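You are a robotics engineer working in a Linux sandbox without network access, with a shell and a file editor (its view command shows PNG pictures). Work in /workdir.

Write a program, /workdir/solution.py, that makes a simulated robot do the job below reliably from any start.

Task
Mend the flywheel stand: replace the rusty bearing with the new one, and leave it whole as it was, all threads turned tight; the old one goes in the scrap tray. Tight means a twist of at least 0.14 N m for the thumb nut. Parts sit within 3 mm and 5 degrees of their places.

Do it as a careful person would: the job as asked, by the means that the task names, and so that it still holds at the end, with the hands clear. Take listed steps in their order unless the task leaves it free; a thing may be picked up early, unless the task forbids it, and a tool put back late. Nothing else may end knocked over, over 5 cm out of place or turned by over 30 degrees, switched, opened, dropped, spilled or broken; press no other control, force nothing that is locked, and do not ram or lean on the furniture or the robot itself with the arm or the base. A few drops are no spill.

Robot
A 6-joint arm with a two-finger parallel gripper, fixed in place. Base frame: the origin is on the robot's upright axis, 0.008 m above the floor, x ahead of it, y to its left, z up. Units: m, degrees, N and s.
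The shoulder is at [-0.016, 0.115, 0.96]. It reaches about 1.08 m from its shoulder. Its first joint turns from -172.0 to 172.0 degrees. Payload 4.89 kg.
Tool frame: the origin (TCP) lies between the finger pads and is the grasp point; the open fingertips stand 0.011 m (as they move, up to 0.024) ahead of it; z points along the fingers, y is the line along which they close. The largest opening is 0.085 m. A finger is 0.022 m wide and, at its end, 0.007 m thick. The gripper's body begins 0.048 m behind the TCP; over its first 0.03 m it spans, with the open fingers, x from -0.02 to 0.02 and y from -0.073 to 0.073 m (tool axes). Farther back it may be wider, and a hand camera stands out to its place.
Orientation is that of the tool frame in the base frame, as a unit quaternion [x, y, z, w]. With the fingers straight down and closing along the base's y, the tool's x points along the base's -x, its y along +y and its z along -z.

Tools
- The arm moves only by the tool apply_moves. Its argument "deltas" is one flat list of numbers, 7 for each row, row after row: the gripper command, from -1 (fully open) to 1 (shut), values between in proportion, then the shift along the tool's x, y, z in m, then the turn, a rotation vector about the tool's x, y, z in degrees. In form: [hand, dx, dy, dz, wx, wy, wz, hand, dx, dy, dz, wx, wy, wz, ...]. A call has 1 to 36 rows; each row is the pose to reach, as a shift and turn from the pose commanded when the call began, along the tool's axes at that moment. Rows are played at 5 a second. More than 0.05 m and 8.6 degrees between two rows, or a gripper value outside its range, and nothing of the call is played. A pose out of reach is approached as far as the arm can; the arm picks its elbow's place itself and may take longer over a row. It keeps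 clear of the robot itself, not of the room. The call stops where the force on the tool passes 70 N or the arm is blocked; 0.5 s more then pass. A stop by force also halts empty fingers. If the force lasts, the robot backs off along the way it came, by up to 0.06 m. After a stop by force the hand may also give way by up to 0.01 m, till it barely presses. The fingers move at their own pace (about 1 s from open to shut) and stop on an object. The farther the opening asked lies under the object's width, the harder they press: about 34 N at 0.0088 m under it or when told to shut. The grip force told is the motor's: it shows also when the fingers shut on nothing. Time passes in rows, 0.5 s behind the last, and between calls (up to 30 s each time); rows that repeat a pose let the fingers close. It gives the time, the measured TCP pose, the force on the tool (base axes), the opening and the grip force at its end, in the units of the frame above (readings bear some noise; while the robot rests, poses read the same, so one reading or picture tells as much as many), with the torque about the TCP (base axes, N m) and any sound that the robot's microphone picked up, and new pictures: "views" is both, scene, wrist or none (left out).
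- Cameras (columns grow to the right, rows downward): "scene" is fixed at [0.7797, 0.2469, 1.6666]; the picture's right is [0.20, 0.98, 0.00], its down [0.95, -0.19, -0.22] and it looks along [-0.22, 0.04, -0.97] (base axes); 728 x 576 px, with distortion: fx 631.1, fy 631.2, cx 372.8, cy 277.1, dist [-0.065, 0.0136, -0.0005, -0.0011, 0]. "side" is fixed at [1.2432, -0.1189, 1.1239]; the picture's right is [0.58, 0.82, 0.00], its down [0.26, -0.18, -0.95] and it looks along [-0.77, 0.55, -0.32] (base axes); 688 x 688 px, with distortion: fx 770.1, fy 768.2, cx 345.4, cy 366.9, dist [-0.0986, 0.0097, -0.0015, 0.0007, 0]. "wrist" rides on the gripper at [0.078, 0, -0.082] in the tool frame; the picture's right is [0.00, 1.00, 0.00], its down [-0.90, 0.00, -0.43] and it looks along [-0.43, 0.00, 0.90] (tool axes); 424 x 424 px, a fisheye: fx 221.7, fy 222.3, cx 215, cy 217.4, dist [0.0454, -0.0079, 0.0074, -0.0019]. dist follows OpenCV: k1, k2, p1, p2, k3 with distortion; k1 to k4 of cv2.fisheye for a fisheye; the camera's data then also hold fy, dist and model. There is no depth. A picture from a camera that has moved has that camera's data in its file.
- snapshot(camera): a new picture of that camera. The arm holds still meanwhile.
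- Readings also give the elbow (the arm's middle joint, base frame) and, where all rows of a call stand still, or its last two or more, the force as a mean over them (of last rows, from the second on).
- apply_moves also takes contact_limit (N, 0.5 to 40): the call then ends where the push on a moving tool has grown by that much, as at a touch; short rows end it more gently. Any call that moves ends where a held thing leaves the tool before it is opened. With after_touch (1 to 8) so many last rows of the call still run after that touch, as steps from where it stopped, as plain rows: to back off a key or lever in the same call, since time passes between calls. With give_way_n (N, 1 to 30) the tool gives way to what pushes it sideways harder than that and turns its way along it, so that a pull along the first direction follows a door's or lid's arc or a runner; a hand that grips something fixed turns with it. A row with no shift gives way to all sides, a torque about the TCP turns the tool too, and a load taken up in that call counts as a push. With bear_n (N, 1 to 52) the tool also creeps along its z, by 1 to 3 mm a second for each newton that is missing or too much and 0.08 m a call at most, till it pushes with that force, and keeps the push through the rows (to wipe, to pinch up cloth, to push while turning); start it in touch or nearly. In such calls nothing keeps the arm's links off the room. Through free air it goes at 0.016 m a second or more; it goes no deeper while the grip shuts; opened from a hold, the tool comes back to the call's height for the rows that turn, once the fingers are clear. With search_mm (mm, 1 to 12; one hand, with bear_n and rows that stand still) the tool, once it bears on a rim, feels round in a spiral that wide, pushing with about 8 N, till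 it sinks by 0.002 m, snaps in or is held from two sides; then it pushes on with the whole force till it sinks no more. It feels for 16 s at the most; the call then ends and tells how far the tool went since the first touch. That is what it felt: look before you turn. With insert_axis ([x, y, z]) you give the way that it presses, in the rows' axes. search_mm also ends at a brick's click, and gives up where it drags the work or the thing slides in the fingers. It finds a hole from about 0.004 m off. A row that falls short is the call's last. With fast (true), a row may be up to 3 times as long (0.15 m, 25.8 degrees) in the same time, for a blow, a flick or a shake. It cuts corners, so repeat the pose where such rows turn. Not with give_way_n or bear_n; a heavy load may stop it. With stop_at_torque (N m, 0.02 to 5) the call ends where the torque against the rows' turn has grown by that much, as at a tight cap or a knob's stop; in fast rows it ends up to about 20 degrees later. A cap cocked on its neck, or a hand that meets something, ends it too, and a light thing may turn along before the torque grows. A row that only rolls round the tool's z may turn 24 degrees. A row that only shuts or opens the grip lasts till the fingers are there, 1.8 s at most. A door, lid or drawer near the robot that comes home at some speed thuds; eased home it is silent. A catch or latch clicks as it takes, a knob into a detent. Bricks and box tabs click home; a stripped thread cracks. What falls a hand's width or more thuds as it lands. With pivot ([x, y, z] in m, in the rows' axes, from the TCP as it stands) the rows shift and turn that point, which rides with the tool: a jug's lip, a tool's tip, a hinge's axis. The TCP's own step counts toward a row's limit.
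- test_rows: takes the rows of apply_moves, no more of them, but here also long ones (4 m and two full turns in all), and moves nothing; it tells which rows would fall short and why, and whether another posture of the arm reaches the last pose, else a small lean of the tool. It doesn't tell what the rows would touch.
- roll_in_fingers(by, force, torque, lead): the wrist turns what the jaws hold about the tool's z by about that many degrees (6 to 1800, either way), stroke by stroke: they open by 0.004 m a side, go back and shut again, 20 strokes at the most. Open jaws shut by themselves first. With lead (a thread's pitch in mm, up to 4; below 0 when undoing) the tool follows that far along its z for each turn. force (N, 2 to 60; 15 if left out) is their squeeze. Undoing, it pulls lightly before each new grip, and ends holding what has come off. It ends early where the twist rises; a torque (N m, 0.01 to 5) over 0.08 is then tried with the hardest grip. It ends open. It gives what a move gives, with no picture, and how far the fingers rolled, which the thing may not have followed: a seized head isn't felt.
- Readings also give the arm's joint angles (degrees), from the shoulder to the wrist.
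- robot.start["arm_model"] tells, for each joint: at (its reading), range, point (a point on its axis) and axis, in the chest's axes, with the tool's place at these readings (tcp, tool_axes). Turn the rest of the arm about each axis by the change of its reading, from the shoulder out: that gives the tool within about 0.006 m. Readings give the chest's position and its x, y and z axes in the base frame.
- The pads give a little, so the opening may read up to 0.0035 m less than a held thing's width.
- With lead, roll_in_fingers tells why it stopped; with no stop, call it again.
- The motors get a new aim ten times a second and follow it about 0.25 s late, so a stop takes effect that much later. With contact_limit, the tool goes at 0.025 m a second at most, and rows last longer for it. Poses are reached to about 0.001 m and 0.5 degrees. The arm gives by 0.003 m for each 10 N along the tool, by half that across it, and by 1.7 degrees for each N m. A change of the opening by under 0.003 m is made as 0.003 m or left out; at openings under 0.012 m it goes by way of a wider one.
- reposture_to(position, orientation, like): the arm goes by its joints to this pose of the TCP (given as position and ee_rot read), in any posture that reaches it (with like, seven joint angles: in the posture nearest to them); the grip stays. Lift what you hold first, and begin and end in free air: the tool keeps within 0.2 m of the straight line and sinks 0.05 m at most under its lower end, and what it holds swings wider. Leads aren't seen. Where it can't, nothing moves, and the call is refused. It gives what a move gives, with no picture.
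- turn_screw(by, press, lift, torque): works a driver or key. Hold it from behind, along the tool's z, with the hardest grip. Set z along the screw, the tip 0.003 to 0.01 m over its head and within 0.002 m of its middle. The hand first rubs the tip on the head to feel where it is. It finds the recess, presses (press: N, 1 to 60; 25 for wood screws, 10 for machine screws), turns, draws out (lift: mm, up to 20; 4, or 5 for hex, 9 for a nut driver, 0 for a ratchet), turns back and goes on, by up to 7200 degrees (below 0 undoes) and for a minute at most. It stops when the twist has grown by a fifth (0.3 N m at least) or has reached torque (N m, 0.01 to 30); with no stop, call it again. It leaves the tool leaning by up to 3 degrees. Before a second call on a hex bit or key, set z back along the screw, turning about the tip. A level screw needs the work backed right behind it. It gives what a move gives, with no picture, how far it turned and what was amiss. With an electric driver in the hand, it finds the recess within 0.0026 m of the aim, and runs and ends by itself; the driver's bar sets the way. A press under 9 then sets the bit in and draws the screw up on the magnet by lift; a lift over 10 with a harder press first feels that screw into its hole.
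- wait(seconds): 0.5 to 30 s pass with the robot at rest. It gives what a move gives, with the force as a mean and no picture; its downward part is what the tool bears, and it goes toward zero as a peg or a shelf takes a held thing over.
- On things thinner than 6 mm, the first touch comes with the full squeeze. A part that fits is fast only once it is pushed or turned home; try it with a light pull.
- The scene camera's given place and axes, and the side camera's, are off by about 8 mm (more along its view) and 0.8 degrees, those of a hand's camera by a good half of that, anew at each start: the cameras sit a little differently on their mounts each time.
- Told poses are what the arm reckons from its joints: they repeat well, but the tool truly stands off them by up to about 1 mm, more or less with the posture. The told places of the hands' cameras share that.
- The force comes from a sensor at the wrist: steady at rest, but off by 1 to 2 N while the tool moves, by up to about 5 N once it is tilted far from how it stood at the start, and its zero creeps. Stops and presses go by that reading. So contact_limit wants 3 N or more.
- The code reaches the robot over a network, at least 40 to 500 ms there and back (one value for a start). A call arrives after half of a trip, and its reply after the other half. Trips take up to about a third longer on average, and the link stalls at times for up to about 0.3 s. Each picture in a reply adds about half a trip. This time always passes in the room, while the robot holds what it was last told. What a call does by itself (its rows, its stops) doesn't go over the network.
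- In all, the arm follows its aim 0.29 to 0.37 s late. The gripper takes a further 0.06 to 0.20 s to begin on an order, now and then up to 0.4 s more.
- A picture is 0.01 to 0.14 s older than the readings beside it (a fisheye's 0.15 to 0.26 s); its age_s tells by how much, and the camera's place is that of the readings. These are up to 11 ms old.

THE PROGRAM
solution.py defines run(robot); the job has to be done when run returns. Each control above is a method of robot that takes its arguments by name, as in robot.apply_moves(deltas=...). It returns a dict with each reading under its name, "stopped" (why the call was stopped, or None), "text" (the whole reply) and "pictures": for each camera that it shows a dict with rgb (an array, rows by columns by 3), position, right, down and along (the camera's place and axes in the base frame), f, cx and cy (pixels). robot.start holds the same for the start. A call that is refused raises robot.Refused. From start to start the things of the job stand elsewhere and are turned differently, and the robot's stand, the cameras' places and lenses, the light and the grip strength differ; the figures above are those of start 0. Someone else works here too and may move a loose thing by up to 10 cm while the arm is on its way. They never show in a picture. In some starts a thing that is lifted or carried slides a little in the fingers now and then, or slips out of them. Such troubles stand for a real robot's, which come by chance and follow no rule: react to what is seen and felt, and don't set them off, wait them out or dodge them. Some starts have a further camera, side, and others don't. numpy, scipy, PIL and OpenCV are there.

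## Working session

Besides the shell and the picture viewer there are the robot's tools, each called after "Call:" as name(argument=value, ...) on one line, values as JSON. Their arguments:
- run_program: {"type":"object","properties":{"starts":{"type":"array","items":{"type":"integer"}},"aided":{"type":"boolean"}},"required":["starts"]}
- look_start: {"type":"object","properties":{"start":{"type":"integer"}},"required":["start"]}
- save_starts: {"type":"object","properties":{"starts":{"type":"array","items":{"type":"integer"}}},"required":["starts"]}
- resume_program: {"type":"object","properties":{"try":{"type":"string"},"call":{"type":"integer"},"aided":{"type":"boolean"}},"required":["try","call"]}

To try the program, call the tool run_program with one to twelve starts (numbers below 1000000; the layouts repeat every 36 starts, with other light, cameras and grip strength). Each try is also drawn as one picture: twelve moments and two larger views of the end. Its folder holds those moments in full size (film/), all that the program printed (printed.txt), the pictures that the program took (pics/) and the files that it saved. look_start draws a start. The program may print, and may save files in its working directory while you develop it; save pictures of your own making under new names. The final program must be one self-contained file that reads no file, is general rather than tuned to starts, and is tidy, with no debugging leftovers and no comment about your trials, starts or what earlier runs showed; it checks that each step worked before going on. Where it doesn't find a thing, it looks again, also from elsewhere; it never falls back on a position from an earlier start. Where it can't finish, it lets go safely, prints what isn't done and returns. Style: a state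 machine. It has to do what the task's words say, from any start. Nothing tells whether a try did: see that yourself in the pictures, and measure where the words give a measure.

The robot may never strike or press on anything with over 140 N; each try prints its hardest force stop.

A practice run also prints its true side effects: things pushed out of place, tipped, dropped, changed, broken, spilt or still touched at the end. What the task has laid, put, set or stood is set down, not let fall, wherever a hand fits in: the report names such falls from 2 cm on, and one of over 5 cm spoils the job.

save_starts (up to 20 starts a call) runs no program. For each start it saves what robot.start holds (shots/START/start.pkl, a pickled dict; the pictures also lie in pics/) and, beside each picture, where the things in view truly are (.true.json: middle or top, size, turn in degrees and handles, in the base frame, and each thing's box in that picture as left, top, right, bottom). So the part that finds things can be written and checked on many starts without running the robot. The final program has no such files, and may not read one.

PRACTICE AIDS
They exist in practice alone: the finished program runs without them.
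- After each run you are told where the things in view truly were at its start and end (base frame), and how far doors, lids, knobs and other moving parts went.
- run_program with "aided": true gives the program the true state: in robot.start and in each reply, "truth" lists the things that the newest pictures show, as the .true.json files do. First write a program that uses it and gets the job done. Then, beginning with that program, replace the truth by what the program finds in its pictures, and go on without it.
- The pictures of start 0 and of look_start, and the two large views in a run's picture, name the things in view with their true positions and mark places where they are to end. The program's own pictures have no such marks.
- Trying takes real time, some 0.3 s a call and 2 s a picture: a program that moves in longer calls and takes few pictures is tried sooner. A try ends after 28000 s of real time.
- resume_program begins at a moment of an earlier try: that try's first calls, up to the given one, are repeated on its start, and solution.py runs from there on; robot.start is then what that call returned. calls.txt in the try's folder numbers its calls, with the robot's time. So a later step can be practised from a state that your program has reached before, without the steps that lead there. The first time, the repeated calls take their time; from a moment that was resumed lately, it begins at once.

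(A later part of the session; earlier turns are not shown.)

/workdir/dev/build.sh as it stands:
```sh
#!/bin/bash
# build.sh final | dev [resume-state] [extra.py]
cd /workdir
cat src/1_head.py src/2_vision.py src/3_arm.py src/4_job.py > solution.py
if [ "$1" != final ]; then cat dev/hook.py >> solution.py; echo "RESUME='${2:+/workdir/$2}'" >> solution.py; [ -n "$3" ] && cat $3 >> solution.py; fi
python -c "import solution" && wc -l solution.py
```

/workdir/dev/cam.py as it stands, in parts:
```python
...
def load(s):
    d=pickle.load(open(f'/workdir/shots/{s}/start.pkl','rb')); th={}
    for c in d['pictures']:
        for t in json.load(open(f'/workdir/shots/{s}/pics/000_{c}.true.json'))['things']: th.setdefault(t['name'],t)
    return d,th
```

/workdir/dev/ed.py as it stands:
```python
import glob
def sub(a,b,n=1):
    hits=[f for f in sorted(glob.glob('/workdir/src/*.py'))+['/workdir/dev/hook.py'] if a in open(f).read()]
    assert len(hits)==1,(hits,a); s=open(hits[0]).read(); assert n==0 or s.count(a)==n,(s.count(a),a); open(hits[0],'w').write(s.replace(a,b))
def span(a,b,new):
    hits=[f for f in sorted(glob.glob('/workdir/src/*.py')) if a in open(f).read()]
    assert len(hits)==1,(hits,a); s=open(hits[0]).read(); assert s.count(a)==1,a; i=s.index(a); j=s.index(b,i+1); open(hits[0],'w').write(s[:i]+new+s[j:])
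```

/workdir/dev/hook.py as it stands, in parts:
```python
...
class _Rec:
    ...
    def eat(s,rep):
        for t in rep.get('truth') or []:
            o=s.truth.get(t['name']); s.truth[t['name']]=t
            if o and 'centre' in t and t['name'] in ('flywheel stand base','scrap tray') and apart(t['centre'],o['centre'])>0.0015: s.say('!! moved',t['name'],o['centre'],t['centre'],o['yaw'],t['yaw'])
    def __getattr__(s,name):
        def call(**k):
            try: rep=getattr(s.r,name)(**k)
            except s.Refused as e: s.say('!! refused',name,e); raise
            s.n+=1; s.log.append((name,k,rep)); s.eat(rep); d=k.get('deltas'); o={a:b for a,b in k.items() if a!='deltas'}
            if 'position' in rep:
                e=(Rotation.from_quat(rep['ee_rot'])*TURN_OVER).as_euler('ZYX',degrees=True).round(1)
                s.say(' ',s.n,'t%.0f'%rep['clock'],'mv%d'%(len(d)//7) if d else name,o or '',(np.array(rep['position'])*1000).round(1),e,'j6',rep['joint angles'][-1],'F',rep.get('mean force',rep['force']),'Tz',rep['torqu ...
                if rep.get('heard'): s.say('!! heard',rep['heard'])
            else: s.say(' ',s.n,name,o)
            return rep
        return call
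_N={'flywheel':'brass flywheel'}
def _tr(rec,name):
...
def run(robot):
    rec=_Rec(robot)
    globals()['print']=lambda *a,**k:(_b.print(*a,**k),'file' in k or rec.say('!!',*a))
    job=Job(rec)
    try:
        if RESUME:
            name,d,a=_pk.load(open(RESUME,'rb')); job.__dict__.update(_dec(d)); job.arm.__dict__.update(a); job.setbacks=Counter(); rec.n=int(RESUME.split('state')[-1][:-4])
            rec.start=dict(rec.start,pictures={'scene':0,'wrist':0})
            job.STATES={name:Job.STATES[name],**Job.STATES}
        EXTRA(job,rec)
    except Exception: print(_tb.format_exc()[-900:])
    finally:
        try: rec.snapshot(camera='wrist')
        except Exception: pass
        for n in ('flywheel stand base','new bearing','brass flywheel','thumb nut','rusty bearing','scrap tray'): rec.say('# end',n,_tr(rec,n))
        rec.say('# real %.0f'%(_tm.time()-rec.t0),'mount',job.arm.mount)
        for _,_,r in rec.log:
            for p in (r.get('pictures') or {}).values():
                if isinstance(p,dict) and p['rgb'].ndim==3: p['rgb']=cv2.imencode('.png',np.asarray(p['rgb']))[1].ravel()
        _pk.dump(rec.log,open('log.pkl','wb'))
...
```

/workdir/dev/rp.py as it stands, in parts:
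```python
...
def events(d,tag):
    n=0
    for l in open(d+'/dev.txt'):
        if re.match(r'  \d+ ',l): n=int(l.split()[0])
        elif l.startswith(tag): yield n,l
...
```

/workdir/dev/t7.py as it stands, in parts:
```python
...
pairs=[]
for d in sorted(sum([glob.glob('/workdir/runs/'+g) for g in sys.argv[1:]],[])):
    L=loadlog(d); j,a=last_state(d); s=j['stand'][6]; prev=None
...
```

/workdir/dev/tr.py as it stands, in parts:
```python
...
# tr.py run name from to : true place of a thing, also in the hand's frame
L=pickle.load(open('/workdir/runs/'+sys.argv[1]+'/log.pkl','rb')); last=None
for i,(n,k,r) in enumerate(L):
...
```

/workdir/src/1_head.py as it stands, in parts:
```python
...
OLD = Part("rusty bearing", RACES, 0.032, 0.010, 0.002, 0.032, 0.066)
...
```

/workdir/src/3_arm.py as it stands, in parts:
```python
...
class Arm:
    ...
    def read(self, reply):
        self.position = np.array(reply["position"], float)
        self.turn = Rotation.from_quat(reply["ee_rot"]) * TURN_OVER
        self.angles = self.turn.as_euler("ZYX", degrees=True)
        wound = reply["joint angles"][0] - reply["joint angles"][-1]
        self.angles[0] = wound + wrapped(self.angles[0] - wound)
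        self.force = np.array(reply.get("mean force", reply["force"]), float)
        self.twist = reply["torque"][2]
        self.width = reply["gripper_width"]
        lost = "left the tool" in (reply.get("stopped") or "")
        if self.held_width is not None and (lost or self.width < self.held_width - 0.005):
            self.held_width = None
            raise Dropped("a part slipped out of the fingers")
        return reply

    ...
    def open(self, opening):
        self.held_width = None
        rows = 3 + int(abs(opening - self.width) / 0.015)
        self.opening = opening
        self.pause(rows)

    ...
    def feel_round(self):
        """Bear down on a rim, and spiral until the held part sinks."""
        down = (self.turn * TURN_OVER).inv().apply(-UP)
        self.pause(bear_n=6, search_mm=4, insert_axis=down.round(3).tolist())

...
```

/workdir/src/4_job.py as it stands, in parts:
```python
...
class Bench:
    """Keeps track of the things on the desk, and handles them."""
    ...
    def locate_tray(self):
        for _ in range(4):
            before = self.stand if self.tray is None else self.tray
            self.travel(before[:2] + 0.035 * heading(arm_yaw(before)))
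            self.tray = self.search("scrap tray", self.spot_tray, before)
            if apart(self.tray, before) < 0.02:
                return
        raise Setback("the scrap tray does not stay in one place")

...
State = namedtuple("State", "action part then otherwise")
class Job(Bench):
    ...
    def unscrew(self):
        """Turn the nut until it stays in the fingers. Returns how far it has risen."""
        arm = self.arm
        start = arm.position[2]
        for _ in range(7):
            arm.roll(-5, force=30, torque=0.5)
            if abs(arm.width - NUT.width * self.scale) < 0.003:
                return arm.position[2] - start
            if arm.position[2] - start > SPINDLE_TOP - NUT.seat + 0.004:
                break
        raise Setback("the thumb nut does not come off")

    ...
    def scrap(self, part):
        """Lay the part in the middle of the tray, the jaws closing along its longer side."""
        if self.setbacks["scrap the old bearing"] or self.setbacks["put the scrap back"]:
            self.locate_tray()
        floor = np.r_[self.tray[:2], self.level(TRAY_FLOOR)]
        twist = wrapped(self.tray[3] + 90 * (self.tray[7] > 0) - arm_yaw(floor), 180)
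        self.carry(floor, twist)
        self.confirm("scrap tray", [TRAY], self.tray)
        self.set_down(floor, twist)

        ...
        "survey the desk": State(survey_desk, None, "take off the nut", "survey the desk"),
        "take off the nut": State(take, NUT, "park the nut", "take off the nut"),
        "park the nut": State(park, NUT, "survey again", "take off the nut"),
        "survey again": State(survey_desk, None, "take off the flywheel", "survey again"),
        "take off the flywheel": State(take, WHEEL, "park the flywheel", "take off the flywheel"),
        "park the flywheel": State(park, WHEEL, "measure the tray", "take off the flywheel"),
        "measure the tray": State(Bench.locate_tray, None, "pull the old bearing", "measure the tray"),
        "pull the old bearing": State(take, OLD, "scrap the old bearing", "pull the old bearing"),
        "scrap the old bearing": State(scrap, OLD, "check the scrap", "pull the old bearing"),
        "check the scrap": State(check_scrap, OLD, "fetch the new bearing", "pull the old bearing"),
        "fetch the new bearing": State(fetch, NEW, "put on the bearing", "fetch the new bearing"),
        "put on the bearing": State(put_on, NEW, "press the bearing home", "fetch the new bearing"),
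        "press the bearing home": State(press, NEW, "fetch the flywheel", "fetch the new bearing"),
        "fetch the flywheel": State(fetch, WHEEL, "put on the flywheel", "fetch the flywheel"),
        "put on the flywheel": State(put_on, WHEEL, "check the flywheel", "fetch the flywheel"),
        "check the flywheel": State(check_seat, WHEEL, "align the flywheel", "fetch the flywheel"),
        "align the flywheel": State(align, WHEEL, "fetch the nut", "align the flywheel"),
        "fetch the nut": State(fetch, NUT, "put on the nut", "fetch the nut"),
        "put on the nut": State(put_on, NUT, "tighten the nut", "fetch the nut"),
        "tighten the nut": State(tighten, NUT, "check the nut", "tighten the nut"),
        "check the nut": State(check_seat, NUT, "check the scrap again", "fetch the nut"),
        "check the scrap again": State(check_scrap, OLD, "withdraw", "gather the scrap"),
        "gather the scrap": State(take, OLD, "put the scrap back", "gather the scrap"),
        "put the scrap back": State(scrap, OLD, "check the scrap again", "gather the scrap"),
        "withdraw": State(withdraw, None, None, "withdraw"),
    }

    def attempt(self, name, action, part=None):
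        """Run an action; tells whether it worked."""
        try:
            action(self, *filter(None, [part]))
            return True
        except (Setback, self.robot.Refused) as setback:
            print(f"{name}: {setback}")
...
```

```bash
cd /workdir && cat > /tmp/e.py <<'E'
import sys; sys.path.insert(0,'/workdir/dev')
from ed import *
sub('''        if self.setbacks["scrap the old bearing"] or self.setbacks["put the scrap back"]:
            self.locate_tray()
''','')
sub('''State(scrap, OLD, "check the scrap", "pull the old bearing")''','''State(scrap, OLD, "check the scrap", "measure the tray")''')
span('''        "check the scrap again": State''','''        "withdraw": State''','''        "check the scrap again": State(check_scrap, OLD, "withdraw", "gather the scrap"),
        "measure the tray again": State(Bench.locate_tray, None, "gather the scrap", "measure the tray again"),
        "gather the scrap": State(take, OLD, "put the scrap back", "gather the scrap"),
        "put the scrap back": State(scrap, OLD, "check the scrap again", "measure the tray again"),
''')
E
python /tmp/e.py && dev/build.sh dev
cat > dev/sum.py <<'E'
# sum.py glob : what happened in runs, judged by the logged truth
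import sys,glob,pickle,re,numpy as np
for d in sorted(glob.glob('/workdir/runs/'+sys.argv[1]),key=lambda d:(d.split('_')[0],int(d.split('start')[-1]))):
    L=pickle.load(open(d+'/log.pkl','rb')); T={}; T0={}; ev=[]; seen={}
    for i,(n,k,r) in enumerate(L):
        for t in r.get('truth') or []:
            if 'centre' not in t: continue
            o=T.get(t['name']); T0.setdefault(t['name'],t)
            if o and np.hypot(*(np.array(t['centre'])-o['centre'])[:2])>0.004 and not any(x[2].get('grasp_force',0)>10 and np.hypot(*(np.array(x[2]['position'])-o['centre'])[:2])<0.03 for x in L[seen[t['name']]:i+1]):
                ev.append('%s moved %s @%d-%d'%(t['name'],((np.array(t['centre'])-o['centre'])*1000).round(),seen[t['name']],i))
            T[t['name']]=t; seen[t['name']]=i
    s=''
    if 'flywheel stand base' in T:
        b=np.array(T['flywheel stand base']['centre'])
        for n in ('new bearing','brass flywheel','thumb nut'):
            if n in T: s+=' %s%s/%s'%(n.split()[1][0],((np.array(T[n]['centre'])-b)*1000).round().astype(int),T[n]['tilt'])
        s+=' yaw%+.0f'%((T['brass flywheel']['yaw']-T['flywheel stand base']['yaw']+180)%360-180)+' nut%+.0f'%((T['thumb nut']['yaw']-T['flywheel stand base']['yaw']+180)%360-180)
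        if 'rusty bearing' in T and 'scrap tray' in T: s+=' old%s'%((np.array(T['rusty bearing']['centre'])-T['scrap tray']['centre'])*1000).round().astype(int)
    txt=open(d+'/dev.txt').read()
    print(d.split('/')[-1],'DONE' if '!! Done' in txt else 'FAIL',re.sub(r'\[ +','[',re.sub(' +',' ',s)),'search%d'%txt.count('search_mm'),'minq',min(re.findall(r'# again .* q (\S+)',txt),default=''),*ev,*re.findall(r'!! heard (.*)',txt))
E
python dev/sum.py '01[46]_*'
```

```text
1335 solution.py
014_start0 DONE  b[0 0 -4]/0 f[0 0 9]/0 n[0 0 34]/0 yaw+0 nut-77 old[1 2 0] search0 minq  filament spool moved [-87. 103.  42.] @3-3 filament spool moved [  87. -103.  -42.] @3-4 filament spool moved [-87. 103.  42.] @4-4 pencil moved [ 33. -31.   0.] @5-5 pencil moved [-47.  56.   0.] @5-5 pencil moved [ 14. -25.   0.] @5-6 pencil moved [ 33. -31.   0.] @6-6 pencil moved [-47.  56.   0.] @6-6 filament spool moved [  87. -103.  -42.] @4-32 filament spool moved [-87. 103.  42.] @32-32 filament spool moved [  87. -103.    0.] @32-33 filament spool moved [-87. 103.  42.] @33-33 finisher medal moved [69. 58.  0.] @34-34 finisher medal moved [-69. -58.   0.] @34-35 pencil moved [ 47. -56.   0.] @34-35 pencil moved [-47.  56.   0.] @35-35 finisher medal moved [69. 58.  0.] @35-35 filament spool moved [  87. -103.    0.] @33-58 finisher medal moved [-69. -58.   0.] @35-75 filament spool moved [-87. 103.  42.] @91-91 filament spool moved [  87. -103.    0.] @91-92 filament spool moved [-87. 103.  42.] @92-92 filament spool moved [  87. -103.    0.] @92-93 filament spool moved [-87. 103.  42.] @93-93 filament spool moved [  87. -103.    0.] @93-94 filament spool moved [-87. 103.  42.] @94-94 filament spool moved [  87. -103.    0.] @94-95 filament spool moved [-87. 103.  42.] @95-95 filament spool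 moved [  87. -103.    0.] @95-96 filament spool moved [-87. 103.   0.] @96-96 filament spool moved [  87. -103.  -42.] @96-97 filament spool moved [-87. 103.   0.] @97-97 filament spool moved [  87. -103.  -42.] @97-98 filament spool moved [-87. 103.  42.] @98-98 filament spool moved [  87. -103.    0.] @98-99 filament spool moved [-87. 103.  42.] @99-99 pencil moved [ 14. -25.   0.] @80-101 pencil moved [ 33. -31.   0.] @101-102 finisher medal moved [69. 58.  0.] @102-102 finisher medal moved [-69. -58.   0.] @102-103 finisher medal moved [69. 58.  0.] @103-103 pencil moved [-33.  31.   0.] @102-103 finisher medal moved [-69. -58.   0.] @103-104 finisher medal moved [69. 58.  0.] @104-104 finisher medal moved [-69. -58.   0.] @104-105 finisher medal moved [69. 58.  0.] @105-105 finisher medal moved [-69. -58.   0.] @105-106 finisher medal moved [69. 58.  0.] @106-106 finisher medal moved [-69. -58.   0.] @106-107 finisher medal moved [69. 58.  0.] @107-107 finisher medal moved [-69. -58.   0.] @107-108 finisher medal moved [69. 58.  0.] @108-108 finisher medal moved [-69. -58.   0.] @108-109 finisher medal moved [69. 58.  0.] @109-109 finisher medal moved [-69. -58.   0.] @109-110 pencil moved [ 33. -31.   0.] @104-111 pencil moved [-33.  31.   0.] @111-111 pencil moved [-14.  25.   0.] @111-112 pencil moved [ 14. -25.   0.] @146-147 pencil moved [ 33. -31.   0.] @147-147 pencil moved [-47.  56.   0.] @147-147 pencil moved [ 47. -56.   0.] @147-148 pencil moved [-33.  31.   0.] @148-148 pencil moved [ 33. -31.   0.] @148-149 finisher medal moved [69. 58.  0.] @149-149 finisher medal moved [-69. -58.   0.] @149-150 finisher medal moved [69. 58.  0.] @150-150 finisher medal moved [-69. -58.   0.] @150-151 finisher medal moved [69. 58.  0.] @151-151 finisher medal moved [-69.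 -58.   0.] @151-152 finisher medal moved [69. 58.  0.] @152-152 finisher medal moved [-69. -58.   0.] @152-153 finisher medal moved [69. 58.  0.] @153-153 finisher medal moved [-69. -58.   0.] @153-154 finisher medal moved [69. 58.  0.] @154-154 finisher medal moved [-69. -58.   0.] @154-155 finisher medal moved [69. 58.  0.] @155-155 finisher medal moved [-69. -58.   0.] @155-156 pencil moved [-33.  31.   0.] @153-156 pencil moved [-14.  25.   0.] @156-156 pencil moved [ 14. -25.   0.] @156-157 pencil moved [-14.  25.   0.] @157-157 filament spool moved [  87. -103.    0.] @99-171
014_start1 FAIL  b[0 1 -4]/0 f[0 1 9]/0 n[0 1 49]/0 yaw+0 nut-98 old[0 2 -1] search0 minq  filament spool moved [-135.    2.   40.] @3-3 filament spool moved [135.  -2.   0.] @3-4 filament spool moved [-135.    2.   40.] @4-4 filament spool moved [135.  -2.   0.] @4-7 filament spool moved [-135.    2.   40.] @31-32 filament spool moved [135.  -2. -40.] @32-32 filament spool moved [-135.    2.    0.] @32-32 filament spool moved [135.  -2. -40.] @33-33 filament spool moved [-135.    2.    0.] @33-33 pencil moved [73. -1.  0.] @5-35 filament spool moved [135.  -2.   0.] @33-36 filament spool moved [-135.    2.   40.] @74-75 filament spool moved [135.  -2.   0.] @75-75 filament spool moved [-135.    2.   40.] @75-76 filament spool moved [135.  -2.   0.] @76-76 filament spool moved [-135.    2.    0.] @76-77 filament spool moved [135.  -2. -40.] @77-77 filament spool moved [-135.    2.    0.] @77-78 filament spool moved [135.  -2. -40.] @78-78 filament spool moved [-135.    2.   40.] @78-79 filament spool moved [135.  -2.   0.] @79-79 filament spool moved [-135.    2.   40.] @91-91 filament spool moved [135.  -2.   0.] @91-92 filament spool moved [-135.    2.   40.] @92-92 filament spool moved [135.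  -2.   0.] @92-93 filament spool moved [-135.    2.   40.] @93-93 filament spool moved [135.  -2.   0.] @93-94 filament spool moved [-135.    2.   40.] @94-94 filament spool moved [135.  -2.   0.] @94-95 filament spool moved [-135.    2.   40.] @95-95 filament spool moved [135.  -2.   0.] @95-96 filament spool moved [-135.    2.    0.] @96-96 filament spool moved [135.  -2. -40.] @96-97 filament spool moved [-135.    2.    0.] @97-97 filament spool moved [135.  -2. -40.] @97-98 filament spool moved [-135.    2.   40.] @98-98 filament spool moved [135.  -2.   0.] @98-99 filament spool moved [-135.    2.   40.] @99-99 filament spool moved [135.  -2.   0.] @99-112 filament spool moved [-135.    2.   40.] @160-161 filament spool moved [135.  -2.   0.] @161-161 filament spool moved [-135.    2.   40.] @161-162 filament spool moved [135.  -2.   0.] @162-162 filament spool moved [-135.    2.   40.] @162-163 filament spool moved [135.  -2.   0.] @163-163 filament spool moved [-135.    2.   40.] @163-164 filament spool moved [135.  -2.   0.] @164-164 filament spool moved [-135.    2.   40.] @164-165 filament spool moved [135.  -2.   0.] @165-165 filament spool moved [-135.    2.   40.] @165-166 filament spool moved [135.  -2.   0.] @166-166 filament spool moved [-135.    2.   40.] @166-167 filament spool moved [135.  -2.   0.] @167-167 filament spool moved [-135.    2.   40.] @167-168 filament spool moved [135.  -2.   0.] @168-168 filament spool moved [-135.    2.    0.] @168-169 filament spool moved [135.  -2. -40.] @169-169 filament spool moved [-135.    2.    0.] @169-170 filament spool moved [135.  -2. -40.] @170-170 filament spool moved [-135.    2.    0.] @170-171 filament spool moved [135.  -2. -40.] @171-171 filament spool moved [-135.    2.   40.] @171-172 filament spool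 moved [135.  -2.   0.] @172-172
014_start8 FAIL  b[0 1 -4]/0 f[0 1 9]/0 n[1 1 51]/0 yaw-1 nut+2 old[-2 1 0] search0 minq  filament spool moved [-134.   -7.   39.] @3-3 filament spool moved [134.   7.   0.] @3-4 filament spool moved [-134.   -7.   39.] @4-4 filament spool moved [134.   7.   0.] @4-7 filament spool moved [-134.   -7.   39.] @31-32 filament spool moved [134.   7. -39.] @32-32 filament spool moved [-134.   -7.    0.] @32-32 filament spool moved [134.   7. -39.] @33-33 filament spool moved [-134.   -7.    0.] @33-33 pencil moved [-34.  -2.   0.] @34-34 pencil moved [34.  2.  0.] @34-35 pencil moved [-34.  -2.   0.] @35-35 filament spool moved [134.   7.   0.] @33-36 filament spool moved [-134.   -7.   39.] @75-76 filament spool moved [134.   7.   0.] @76-76 filament spool moved [-134.   -7.   39.] @76-77 filament spool moved [134.   7.   0.] @77-77 filament spool moved [-134.   -7.    0.] @77-78 filament spool moved [134.   7. -39.] @78-78 filament spool moved [-134.   -7.    0.] @78-79 filament spool moved [134.   7. -39.] @79-79 filament spool moved [-134.   -7.   39.] @79-80 filament spool moved [134.   7.   0.] @80-80 filament spool moved [-134.   -7.   39.] @92-92 filament spool moved [134.   7.   0.] @92-93 filament spool moved [-134.   -7.   39.] @93-93 filament spool moved [134.   7.   0.] @93-94 filament spool moved [-134.   -7.   39.] @94-94 filament spool moved [134.   7.   0.] @94-95 filament spool moved [-134.   -7.   39.] @95-95 filament spool moved [134.   7.   0.] @95-96 filament spool moved [-134.   -7.   39.] @96-96 filament spool moved [134.   7.   0.] @96-97 filament spool moved [-134.   -7.    0.] @97-97 filament spool moved [134.   7. -39.] @97-98 filament spool moved [-134.   -7.    0.] @98-98 filament spool moved [134.   7. -39.] @98-99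 filament spool moved [-134.   -7.   39.] @99-99 filament spool moved [134.   7.   0.] @99-100 filament spool moved [-134.   -7.   39.] @100-100 pencil moved [-33.  -2.   0.] @101-101 pencil moved [33.  2.  0.] @101-102 pencil moved [-33.  -2.   0.] @102-102 pencil moved [67.  4.  0.] @102-103 pencil moved [-34.  -2.   0.] @103-103 pencil moved [34.  2.  0.] @103-104 pencil moved [-34.  -2.   0.] @104-104 pencil moved [34.  2.  0.] @104-105 pencil moved [-34.  -2.   0.] @105-105 finisher medal moved [-4. 90.  0.] @106-106 finisher medal moved [  4. -90.   0.] @106-107 finisher medal moved [-4. 90.  0.] @107-107 finisher medal moved [  4. -90.   0.] @107-108 finisher medal moved [-4. 90.  0.] @108-108 finisher medal moved [  4. -90.   0.] @108-109 finisher medal moved [-4. 90.  0.] @109-109 finisher medal moved [  4. -90.   0.] @109-110 finisher medal moved [-4. 90.  0.] @110-110 finisher medal moved [  4. -90.   0.] @110-111 finisher medal moved [-4. 90.  0.] @111-111 finisher medal moved [  4. -90.   0.] @111-112 pencil moved [34.  2.  0.] @105-112 pencil moved [-34.  -2.   0.] @112-112 pencil moved [-33.  -2.   0.] @112-112 filament spool moved [134.   7.   0.] @100-113 filament spool moved [-134.   -7.   39.] @149-150 filament spool moved [134.   7.   0.] @150-150 filament spool moved [-134.   -7.   39.] @150-151 filament spool moved [134.   7.   0.] @151-151 filament spool moved [-134.   -7.   39.] @151-152 filament spool moved [134.   7.   0.] @152-152 filament spool moved [-134.   -7.   39.] @152-153 filament spool moved [134.   7.   0.] @153-153 filament spool moved [-134.   -7.   39.] @153-154 filament spool moved [134.   7.   0.] @154-154 filament spool moved [-134.   -7.   39.] @154-155 filament spool moved [134.   7.   0.] @155-155 filament spool moved [-134.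   -7.   39.] @155-156 filament spool moved [134.   7.   0.] @156-156 filament spool moved [-134.   -7.   39.] @156-157 filament spool moved [134.   7.   0.] @157-157 filament spool moved [-134.   -7.    0.] @157-158 filament spool moved [134.   7. -39.] @158-158 filament spool moved [-134.   -7.    0.] @158-159 filament spool moved [134.   7. -39.] @159-159 filament spool moved [-134.   -7.    0.] @159-160 filament spool moved [134.   7. -39.] @160-160 filament spool moved [-134.   -7.   39.] @160-161 filament spool moved [134.   7.   0.] @161-161
014_start14 DONE  b[0 0 -4]/0 f[1 1 10]/0 n[0 0 36]/0 yaw-1 nut-21 old[0 0 0] search0 minq  filament spool moved [-135.    1.   38.] @4-4 filament spool moved [135.  -1.   0.] @4-7 filament spool moved [-135.    1.   38.] @32-32 filament spool moved [135.  -1.   0.] @32-33 filament spool moved [-135.    1.   38.] @33-33 pencil moved [33.  0.  0.] @6-34 finisher medal moved [-3. 90.  0.] @35-35 filament spool moved [135.  -1.   0.] @33-36 finisher medal moved [  3. -90.   0.] @35-58 finisher medal moved [-3. 90.  0.] @58-58 finisher medal moved [  3. -90.   0.] @58-59 finisher medal moved [-3. 90.  0.] @59-59 finisher medal moved [  3. -90.   0.] @59-60 finisher medal moved [-3. 90.  0.] @60-60 finisher medal moved [  3. -90.   0.] @60-61 finisher medal moved [-3. 90.  0.] @61-61 finisher medal moved [  3. -90.   0.] @61-62 finisher medal moved [-3. 90.  0.] @62-62 finisher medal moved [  3. -90.   0.] @62-63 finisher medal moved [-3. 90.  0.] @63-63 finisher medal moved [  3. -90.   0.] @63-75 pencil moved [-67.   0.   0.] @34-93 filament spool moved [-135.    1.   38.] @95-95 filament spool moved [135.  -1.   0.] @95-96 filament spool moved [-135.    1.   38.] @96-96 filament spool moved [135.  -1.   0.] @96-97 filament spool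 moved [-135.    1.   38.] @97-97 filament spool moved [135.  -1.   0.] @97-98 filament spool moved [-135.    1.   38.] @98-98 filament spool moved [135.  -1.   0.] @98-99 filament spool moved [-135.    1.   38.] @99-99 filament spool moved [135.  -1.   0.] @99-100 filament spool moved [-135.    1.    0.] @100-100 filament spool moved [135.  -1. -38.] @100-101 filament spool moved [-135.    1.    0.] @101-101 filament spool moved [135.  -1. -38.] @101-102 filament spool moved [-135.    1.   38.] @102-102 filament spool moved [135.  -1.   0.] @102-103 filament spool moved [-135.    1.   38.] @103-103 brass flywheel moved [-51.  27.   0.] @156-157 filament spool moved [135.  -1.   0.] @103-180 finisher medal moved [-3. 90.  0.] @205-205 finisher medal moved [  3. -90.   0.] @205-206 finisher medal moved [-3. 90.  0.] @206-206 pencil moved [34.  0.  0.] @179-206 finisher medal moved [  3. -90.   0.] @206-207 finisher medal moved [-3. 90.  0.] @207-207 finisher medal moved [  3. -90.   0.] @207-208 finisher medal moved [-3. 90.  0.] @208-208 finisher medal moved [  3. -90.   0.] @208-209 finisher medal moved [-3. 90.  0.] @209-209 finisher medal moved [  3. -90.   0.] @209-210 finisher medal moved [-3. 90.  0.] @210-210 finisher medal moved [  3. -90.   0.] @210-211 finisher medal moved [-3. 90.  0.] @211-211 finisher medal moved [  3. -90.   0.] @211-212 finisher medal moved [-3. 90.  0.] @212-212 finisher medal moved [  3. -90.   0.] @212-213 finisher medal moved [-3. 90.  0.] @213-213 finisher medal moved [  3. -90.   0.] @213-214 finisher medal moved [-3. 90.  0.] @214-214 finisher medal moved [  3. -90.   0.] @214-215 finisher medal moved [-3. 90.  0.] @215-215 finisher medal moved [  3. -90.   0.] @215-216 finisher medal moved [-3. 90.  0.] @216-216
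014_start16 DONE  b[0 0 -4]/0 f[0 0 9]/0 n[0 0 33]/0 yaw-2 nut-25 old[-2 -2 -1] search0 minq  pencil moved [-19.  26.   0.] @6-7 pencil moved [ 19. -26.   0.] @36-36 pencil moved [-19.  26.   0.] @36-37 pencil moved [ 19. -26.   0.] @37-37 pencil moved [-19.  26.   0.] @37-38 pencil moved [ 19. -26.   0.] @86-94 pencil moved [-19.  26.   0.] @94-94 finisher medal moved [72. 54.  0.] @95-95 finisher medal moved [-72. -54.   0.] @95-96 finisher medal moved [72. 54.  0.] @102-102 finisher medal moved [-72. -54.   0.] @102-103 finisher medal moved [72. 54.  0.] @103-103 finisher medal moved [-72. -54.   0.] @103-104 finisher medal moved [72. 54.  0.] @104-104 finisher medal moved [-72. -54.   0.] @104-105 finisher medal moved [72. 54.  0.] @181-181 finisher medal moved [-72. -54.   0.] @181-182 brass flywheel moved [-54.  10.   0.] @184-185 finisher medal moved [72. 54.  0.] @194-194 finisher medal moved [-72. -54.   0.] @194-195 pencil moved [ 19. -26.   0.] @95-198 finisher medal moved [72. 54.  0.] @199-199 finisher medal moved [-72. -54.   0.] @199-200 pencil moved [-19.  26.   0.] @198-210 pencil moved [-19.  25.   0.] @290-290 pencil moved [ 19. -25.   0.] @290-291 pencil moved [-19.  25.   0.] @291-291 pencil moved [ 19. -25.   0.] @291-292 pencil moved [ 19. -26.   0.] @292-292 thud
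< truncated lines 7-12 >
...4 filament spool moved [134.   7.   0.] @114-115 filament spool moved [-134.   -7.   42.] @115-115 filament spool moved [134.   7.   0.] @115-116 filament spool moved [-134.   -7.   42.] @116-116 filament spool moved [134.   7.   0.] @116-117 filament spool moved [-134.   -7.   42.] @117-117 pencil moved [31.  1.  0.] @5-118 pencil moved [-31.  -1.   0.] @118-121 pencil moved [-32.  -2.   0.] @121-121 pencil moved [32.  2.  0.] @121-122 pencil moved [-32.  -2.   0.] @122-122 pencil moved [32.  2.  0.] @122-123 filament spool moved [134.   7.   0.] @117-129 filament spool moved [-134.   -7.   42.] @131-131 filament spool moved [134.   7.   0.] @131-132 filament spool moved [-134.   -7.   42.] @132-132 filament spool moved [134.   7.   0.] @132-133 filament spool moved [-134.   -7.   42.] @133-133 filament spool moved [134.   7.   0.] @133-134 filament spool moved [-134.   -7.   42.] @134-134 filament spool moved [134.   7.   0.] @134-135 filament spool moved [-134.   -7.   42.] @135-135 filament spool moved [134.   7.   0.] @135-136 filament spool moved [-134.   -7.   42.] @136-136 filament spool moved [134.   7.   0.] @136-137 filament spool moved [-134.   -7.   42.] @137-137 filament spool moved [134.   7.   0.] @137-138 filament spool moved [-134.   -7.   42.] @138-138 filament spool moved [134.   7.   0.] @138-139 filament spool moved [-134.   -7.   42.] @139-139 filament spool moved [134.   7.   0.] @139-140 filament spool moved [-134.   -7.   42.] @140-140 filament spool moved [134.   7.   0.] @140-141 filament spool moved [-134.   -7.   42.] @141-141 filament spool moved [134.   7.   0.] @141-142 filament spool moved [-134.   -7.   42.] @142-142 filament spool moved [134.   7.   0.] @142-143 filament spool moved [-134.   -7.   42.] @143-143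 filament spool moved [134.   7.   0.] @143-144 filament spool moved [-134.   -7.   42.] @144-144 filament spool moved [134.   7.   0.] @144-145 filament spool moved [-134.   -7.   42.] @145-145 filament spool moved [134.   7.   0.] @145-146 filament spool moved [-134.   -7.   42.] @146-146 filament spool moved [134.   7.   0.] @146-147 filament spool moved [-134.   -7.   42.] @147-147 filament spool moved [134.   7.   0.] @147-148 filament spool moved [-134.   -7.   42.] @148-148 filament spool moved [134.   7.   0.] @148-149 filament spool moved [-134.   -7.   42.] @149-149 filament spool moved [134.   7.   0.] @149-150 filament spool moved [-134.   -7.   42.] @150-150 filament spool moved [134.   7.   0.] @150-151 filament spool moved [-134.   -7.   42.] @151-151 filament spool moved [134.   7.   0.] @151-152 filament spool moved [-134.   -7.   42.] @152-152 filament spool moved [134.   7.   0.] @152-153 filament spool moved [-134.   -7.   42.] @153-153 filament spool moved [134.   7.   0.] @153-154 filament spool moved [-134.   -7.   42.] @154-154 filament spool moved [134.   7.   0.] @154-155 filament spool moved [-134.   -7.   42.] @155-155 filament spool moved [134.   7.   0.] @155-156 filament spool moved [-134.   -7.   42.] @156-156 filament spool moved [134.   7.   0.] @156-157 filament spool moved [-134.   -7.   42.] @157-157 filament spool moved [134.   7.   0.] @157-158 filament spool moved [-134.   -7.   42.] @158-158 filament spool moved [134.   7.   0.] @158-159 filament spool moved [-134.   -7.   42.] @159-159 filament spool moved [134.   7.   0.] @159-160 filament spool moved [-134.   -7.   42.] @160-160 filament spool moved [134.   7.   0.] @160-161 filament spool moved [-134.   -7.   42.] @161-161 filament spool moved [134.   7.   0.] @161-162 filament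 spool moved [-134.   -7.   42.] @162-162 filament spool moved [134.   7.   0.] @162-163 filament spool moved [-134.   -7.   42.] @163-163 filament spool moved [134.   7.   0.] @163-164 filament spool moved [-134.   -7.   42.] @164-164 filament spool moved [134.   7.   0.] @164-165 filament spool moved [-134.   -7.   42.] @165-165 filament spool moved [134.   7.   0.] @165-166 filament spool moved [-134.   -7.   42.] @166-166 filament spool moved [134.   7.   0.] @166-167 filament spool moved [-134.   -7.   42.] @167-167 filament spool moved [134.   7.   0.] @168-168 filament spool moved [-134.   -7.   42.] @168-169 filament spool moved [134.   7.   0.] @169-169 filament spool moved [-134.   -7.   42.] @169-170 filament spool moved [134.   7.   0.] @170-170 filament spool moved [-134.   -7.   42.] @170-171 filament spool moved [134.   7.   0.] @171-171 filament spool moved [-134.   -7.   42.] @171-172 filament spool moved [134.   7.   0.] @172-172 filament spool moved [-134.   -7.   42.] @172-173 filament spool moved [134.   7.   0.] @173-173 filament spool moved [-134.   -7.   42.] @173-174 filament spool moved [134.   7.   0.] @174-174 filament spool moved [-134.   -7.   42.] @174-175 filament spool moved [134.   7.   0.] @175-175 filament spool moved [-134.   -7.   42.] @175-176 filament spool moved [134.   7.   0.] @176-176 filament spool moved [-134.   -7.    0.] @176-177 filament spool moved [134.   7. -42.] @177-177 filament spool moved [-134.   -7.    0.] @177-178 filament spool moved [134.   7. -42.] @178-178 filament spool moved [-134.   -7.    0.] @178-179 filament spool moved [134.   7. -42.] @179-179 filament spool moved [-134.   -7.   42.] @179-180 filament spool moved [134.   7.   0.] @180-180 filament spool moved [-134.   -7.   42.] @181-181 filament spool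 moved [134.   7.   0.] @181-182 filament spool moved [-134.   -7.   42.] @182-182 filament spool moved [134.   7.   0.] @182-183 filament spool moved [-134.   -7.   42.] @183-183 filament spool moved [134.   7.   0.] @183-184 filament spool moved [-134.   -7.   42.] @184-184 filament spool moved [134.   7.   0.] @184-185 filament spool moved [-134.   -7.   42.] @185-185 filament spool moved [134.   7.   0.] @185-186 filament spool moved [-134.   -7.   42.] @186-186 filament spool moved [134.   7.   0.] @186-187 filament spool moved [-134.   -7.   42.] @187-187 filament spool moved [134.   7.   0.] @187-188 filament spool moved [-134.   -7.   42.] @188-188 filament spool moved [134.   7.   0.] @188-189 filament spool moved [-134.   -7.   42.] @189-189 filament spool moved [134.   7.   0.] @189-190 filament spool moved [-134.   -7.   42.] @190-190 filament spool moved [134.   7.   0.] @190-191 filament spool moved [-134.   -7.   42.] @191-191 filament spool moved [134.   7.   0.] @191-192 filament spool moved [-134.   -7.   42.] @192-192 filament spool moved [134.   7.   0.] @192-193 filament spool moved [-134.   -7.   42.] @193-193 filament spool moved [134.   7.   0.] @193-194 filament spool moved [-134.   -7.   42.] @194-194 filament spool moved [134.   7.   0.] @194-195 filament spool moved [-134.   -7.   42.] @195-195 filament spool moved [134.   7.   0.] @195-196 filament spool moved [-134.   -7.   42.] @196-196 filament spool moved [134.   7.   0.] @196-197 filament spool moved [-134.   -7.   42.] @197-197 filament spool moved [134.   7.   0.] @197-198 filament spool moved [-134.   -7.   42.] @198-198 filament spool moved [134.   7.   0.] @198-199 filament spool moved [-134.   -7.   42.] @199-199 filament spool moved [134.   7.   0.] @199-200 filament spool moved [-134.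   -7.   42.] @200-200 filament spool moved [134.   7.   0.] @200-201 filament spool moved [-134.   -7.   42.] @201-201 filament spool moved [134.   7.   0.] @201-202 filament spool moved [-134.   -7.   42.] @202-202 filament spool moved [134.   7.   0.] @203-203 filament spool moved [-134.   -7.   42.] @203-204 filament spool moved [134.   7.   0.] @204-204 filament spool moved [-134.   -7.   42.] @204-205 filament spool moved [134.   7.   0.] @205-205 filament spool moved [-134.   -7.   42.] @205-206 filament spool moved [134.   7.   0.] @206-206 filament spool moved [-134.   -7.   42.] @206-207 filament spool moved [134.   7.   0.] @207-207 filament spool moved [-134.   -7.   42.] @207-208 filament spool moved [134.   7.   0.] @208-208 filament spool moved [-134.   -7.   42.] @208-209 filament spool moved [134.   7.   0.] @209-209 filament spool moved [-134.   -7.   42.] @209-210 filament spool moved [134.   7.   0.] @210-210 filament spool moved [-134.   -7.   42.] @210-211 filament spool moved [134.   7.   0.] @211-211 filament spool moved [-134.   -7.    0.] @211-212 filament spool moved [134.   7. -42.] @212-212 filament spool moved [-134.   -7.    0.] @212-213 filament spool moved [134.   7. -42.] @213-213 filament spool moved [-134.   -7.    0.] @213-214 filament spool moved [134.   7. -42.] @214-214 filament spool moved [-134.   -7.   42.] @214-215 filament spool moved [134.   7.   0.] @215-215 filament spool moved [-134.   -7.   42.] @216-216 filament spool moved [134.   7. -42.] @216-217 filament spool moved [-134.   -7.   42.] @217-217 filament spool moved [134.   7.   0.] @217-218 filament spool moved [-134.   -7.   42.] @218-218 filament spool moved [134.   7.   0.] @218-219 filament spool moved [-134.   -7.   42.] @219-219 filament spool moved [134.   7.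   0.] @219-220 filament spool moved [-134.   -7.   42.] @220-220 filament spool moved [134.   7.   0.] @220-221 filament spool moved [-134.   -7.   42.] @221-221 filament spool moved [134.   7.   0.] @221-222 filament spool moved [-134.   -7.   42.] @222-222 filament spool moved [134.   7.   0.] @222-223 filament spool moved [-134.   -7.   42.] @223-223 filament spool moved [134.   7.   0.] @223-224 filament spool moved [-134.   -7.   42.] @224-224 filament spool moved [134.   7.   0.] @224-225 filament spool moved [-134.   -7.   42.] @225-225 filament spool moved [134.   7.   0.] @225-226 filament spool moved [-134.   -7.   42.] @226-226 filament spool moved [134.   7.   0.] @226-227 filament spool moved [-134.   -7.   42.] @227-227 filament spool moved [134.   7.   0.] @227-228 filament spool moved [-134.   -7.   42.] @228-228 filament spool moved [134.   7.   0.] @228-229 filament spool moved [-134.   -7.   42.] @229-229 filament spool moved [134.   7.   0.] @229-230 filament spool moved [-134.   -7.   42.] @230-230 filament spool moved [134.   7.   0.] @230-231 filament spool moved [-134.   -7.   42.] @231-231 filament spool moved [134.   7.   0.] @231-232 filament spool moved [-134.   -7.   42.] @232-232 filament spool moved [134.   7.   0.] @232-233 filament spool moved [-134.   -7.   42.] @233-233 filament spool moved [134.   7.   0.] @233-234 filament spool moved [-134.   -7.   42.] @234-234 filament spool moved [134.   7.   0.] @234-235 filament spool moved [-134.   -7.   42.] @235-235 filament spool moved [134.   7.   0.] @235-236 filament spool moved [-134.   -7.   42.] @236-236 filament spool moved [134.   7.   0.] @236-237 filament spool moved [-134.   -7.   42.] @237-237 filament spool moved [134.   7.   0.] @237-238 filament spool moved [-134.   -7.   42.]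 @238-238 filament spool moved [134.   7.   0.] @238-239 filament spool moved [-134.   -7.   42.] @239-239 filament spool moved [134.   7.   0.] @239-240 filament spool moved [-134.   -7.   42.] @240-240 filament spool moved [134.   7.   0.] @240-241 filament spool moved [-134.   -7.   42.] @241-241 filament spool moved [134.   7.   0.] @241-242 filament spool moved [-134.   -7.   42.] @242-242 filament spool moved [134.   7.   0.] @242-243 filament spool moved [-134.   -7.   42.] @243-243 filament spool moved [134.   7.   0.] @243-244 filament spool moved [-134.   -7.   42.] @244-244 filament spool moved [134.   7.   0.] @244-245 filament spool moved [-134.   -7.   42.] @245-245 filament spool moved [134.   7.   0.] @245-246 filament spool moved [-134.   -7.   42.] @246-246 filament spool moved [134.   7.   0.] @246-247 filament spool moved [-134.   -7.   42.] @247-247 filament spool moved [134.   7.   0.] @247-248 filament spool moved [-134.   -7.   42.] @248-248 filament spool moved [134.   7.   0.] @248-249 filament spool moved [-134.   -7.   42.] @249-249 filament spool moved [134.   7.   0.] @249-250 filament spool moved [-134.   -7.   42.] @250-250 filament spool moved [134.   7.   0.] @250-251 filament spool moved [-134.   -7.   42.] @251-251 filament spool moved [134.   7.   0.] @251-252 filament spool moved [-134.   -7.   42.] @252-252 filament spool moved [134.   7.   0.] @252-253 filament spool moved [-134.   -7.   42.] @253-253 filament spool moved [134.   7.   0.] @253-254 filament spool moved [-134.   -7.   42.] @254-254 filament spool moved [134.   7.   0.] @254-255 filament spool moved [-134.   -7.   42.] @255-255 filament spool moved [134.   7.   0.] @255-256 filament spool moved [-134.   -7.   42.] @256-256 filament spool moved [134.   7.   0.] @256-257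 filament spool moved [-134.   -7.   42.] @257-257 filament spool moved [134.   7.   0.] @257-258 filament spool moved [-134.   -7.   42.] @258-258 filament spool moved [134.   7.   0.] @258-259 filament spool moved [-134.   -7.   42.] @259-259 filament spool moved [134.   7.   0.] @259-260 filament spool moved [-134.   -7.   42.] @260-260 filament spool moved [134.   7.   0.] @260-261 filament spool moved [-134.   -7.   42.] @261-261 filament spool moved [134.   7.   0.] @261-262 filament spool moved [-134.   -7.   42.] @262-262 filament spool moved [134.   7.   0.] @262-263 filament spool moved [-134.   -7.   42.] @263-263 filament spool moved [134.   7.   0.] @263-264 filament spool moved [-134.   -7.   42.] @264-264 filament spool moved [134.   7.   0.] @264-265 filament spool moved [-134.   -7.   42.] @265-265 filament spool moved [134.   7.   0.] @265-266 filament spool moved [-134.   -7.   42.] @266-266 filament spool moved [134.   7.   0.] @266-267 filament spool moved [-134.   -7.   42.] @267-267 filament spool moved [134.   7.   0.] @267-268 filament spool moved [-134.   -7.   42.] @268-268 filament spool moved [134.   7.   0.] @268-269 filament spool moved [-134.   -7.   42.] @269-269 filament spool moved [134.   7.   0.] @269-270 filament spool moved [-134.   -7.   42.] @270-270 filament spool moved [134.   7.   0.] @270-271 filament spool moved [-134.   -7.   42.] @271-271 filament spool moved [134.   7.   0.] @271-272 filament spool moved [-134.   -7.   42.] @272-272 filament spool moved [134.   7.   0.] @272-273 filament spool moved [-134.   -7.   42.] @273-273 filament spool moved [134.   7.   0.] @273-274 filament spool moved [-134.   -7.   42.] @274-274 filament spool moved [134.   7.   0.] @274-275 filament spool moved [-134.   -7.   42.] @275-275 filament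 spool moved [134.   7.   0.] @275-276
016_start10 DONE  b[1 0 -4]/0 f[97 -128 78]/0 n[101 93 -31]/0 yaw-12 nut+16 old[0 2 -1] search1 minq  pencil moved [-19.  32.   0.] @119-119 pencil moved [ 19. -32.   0.] @119-120 pencil moved [-19.  32.   0.] @120-120 pencil moved [ 19. -32.   0.] @120-121 pencil moved [-19.  32.   0.] @121-121 pencil moved [ 19. -32.   0.] @121-174
```

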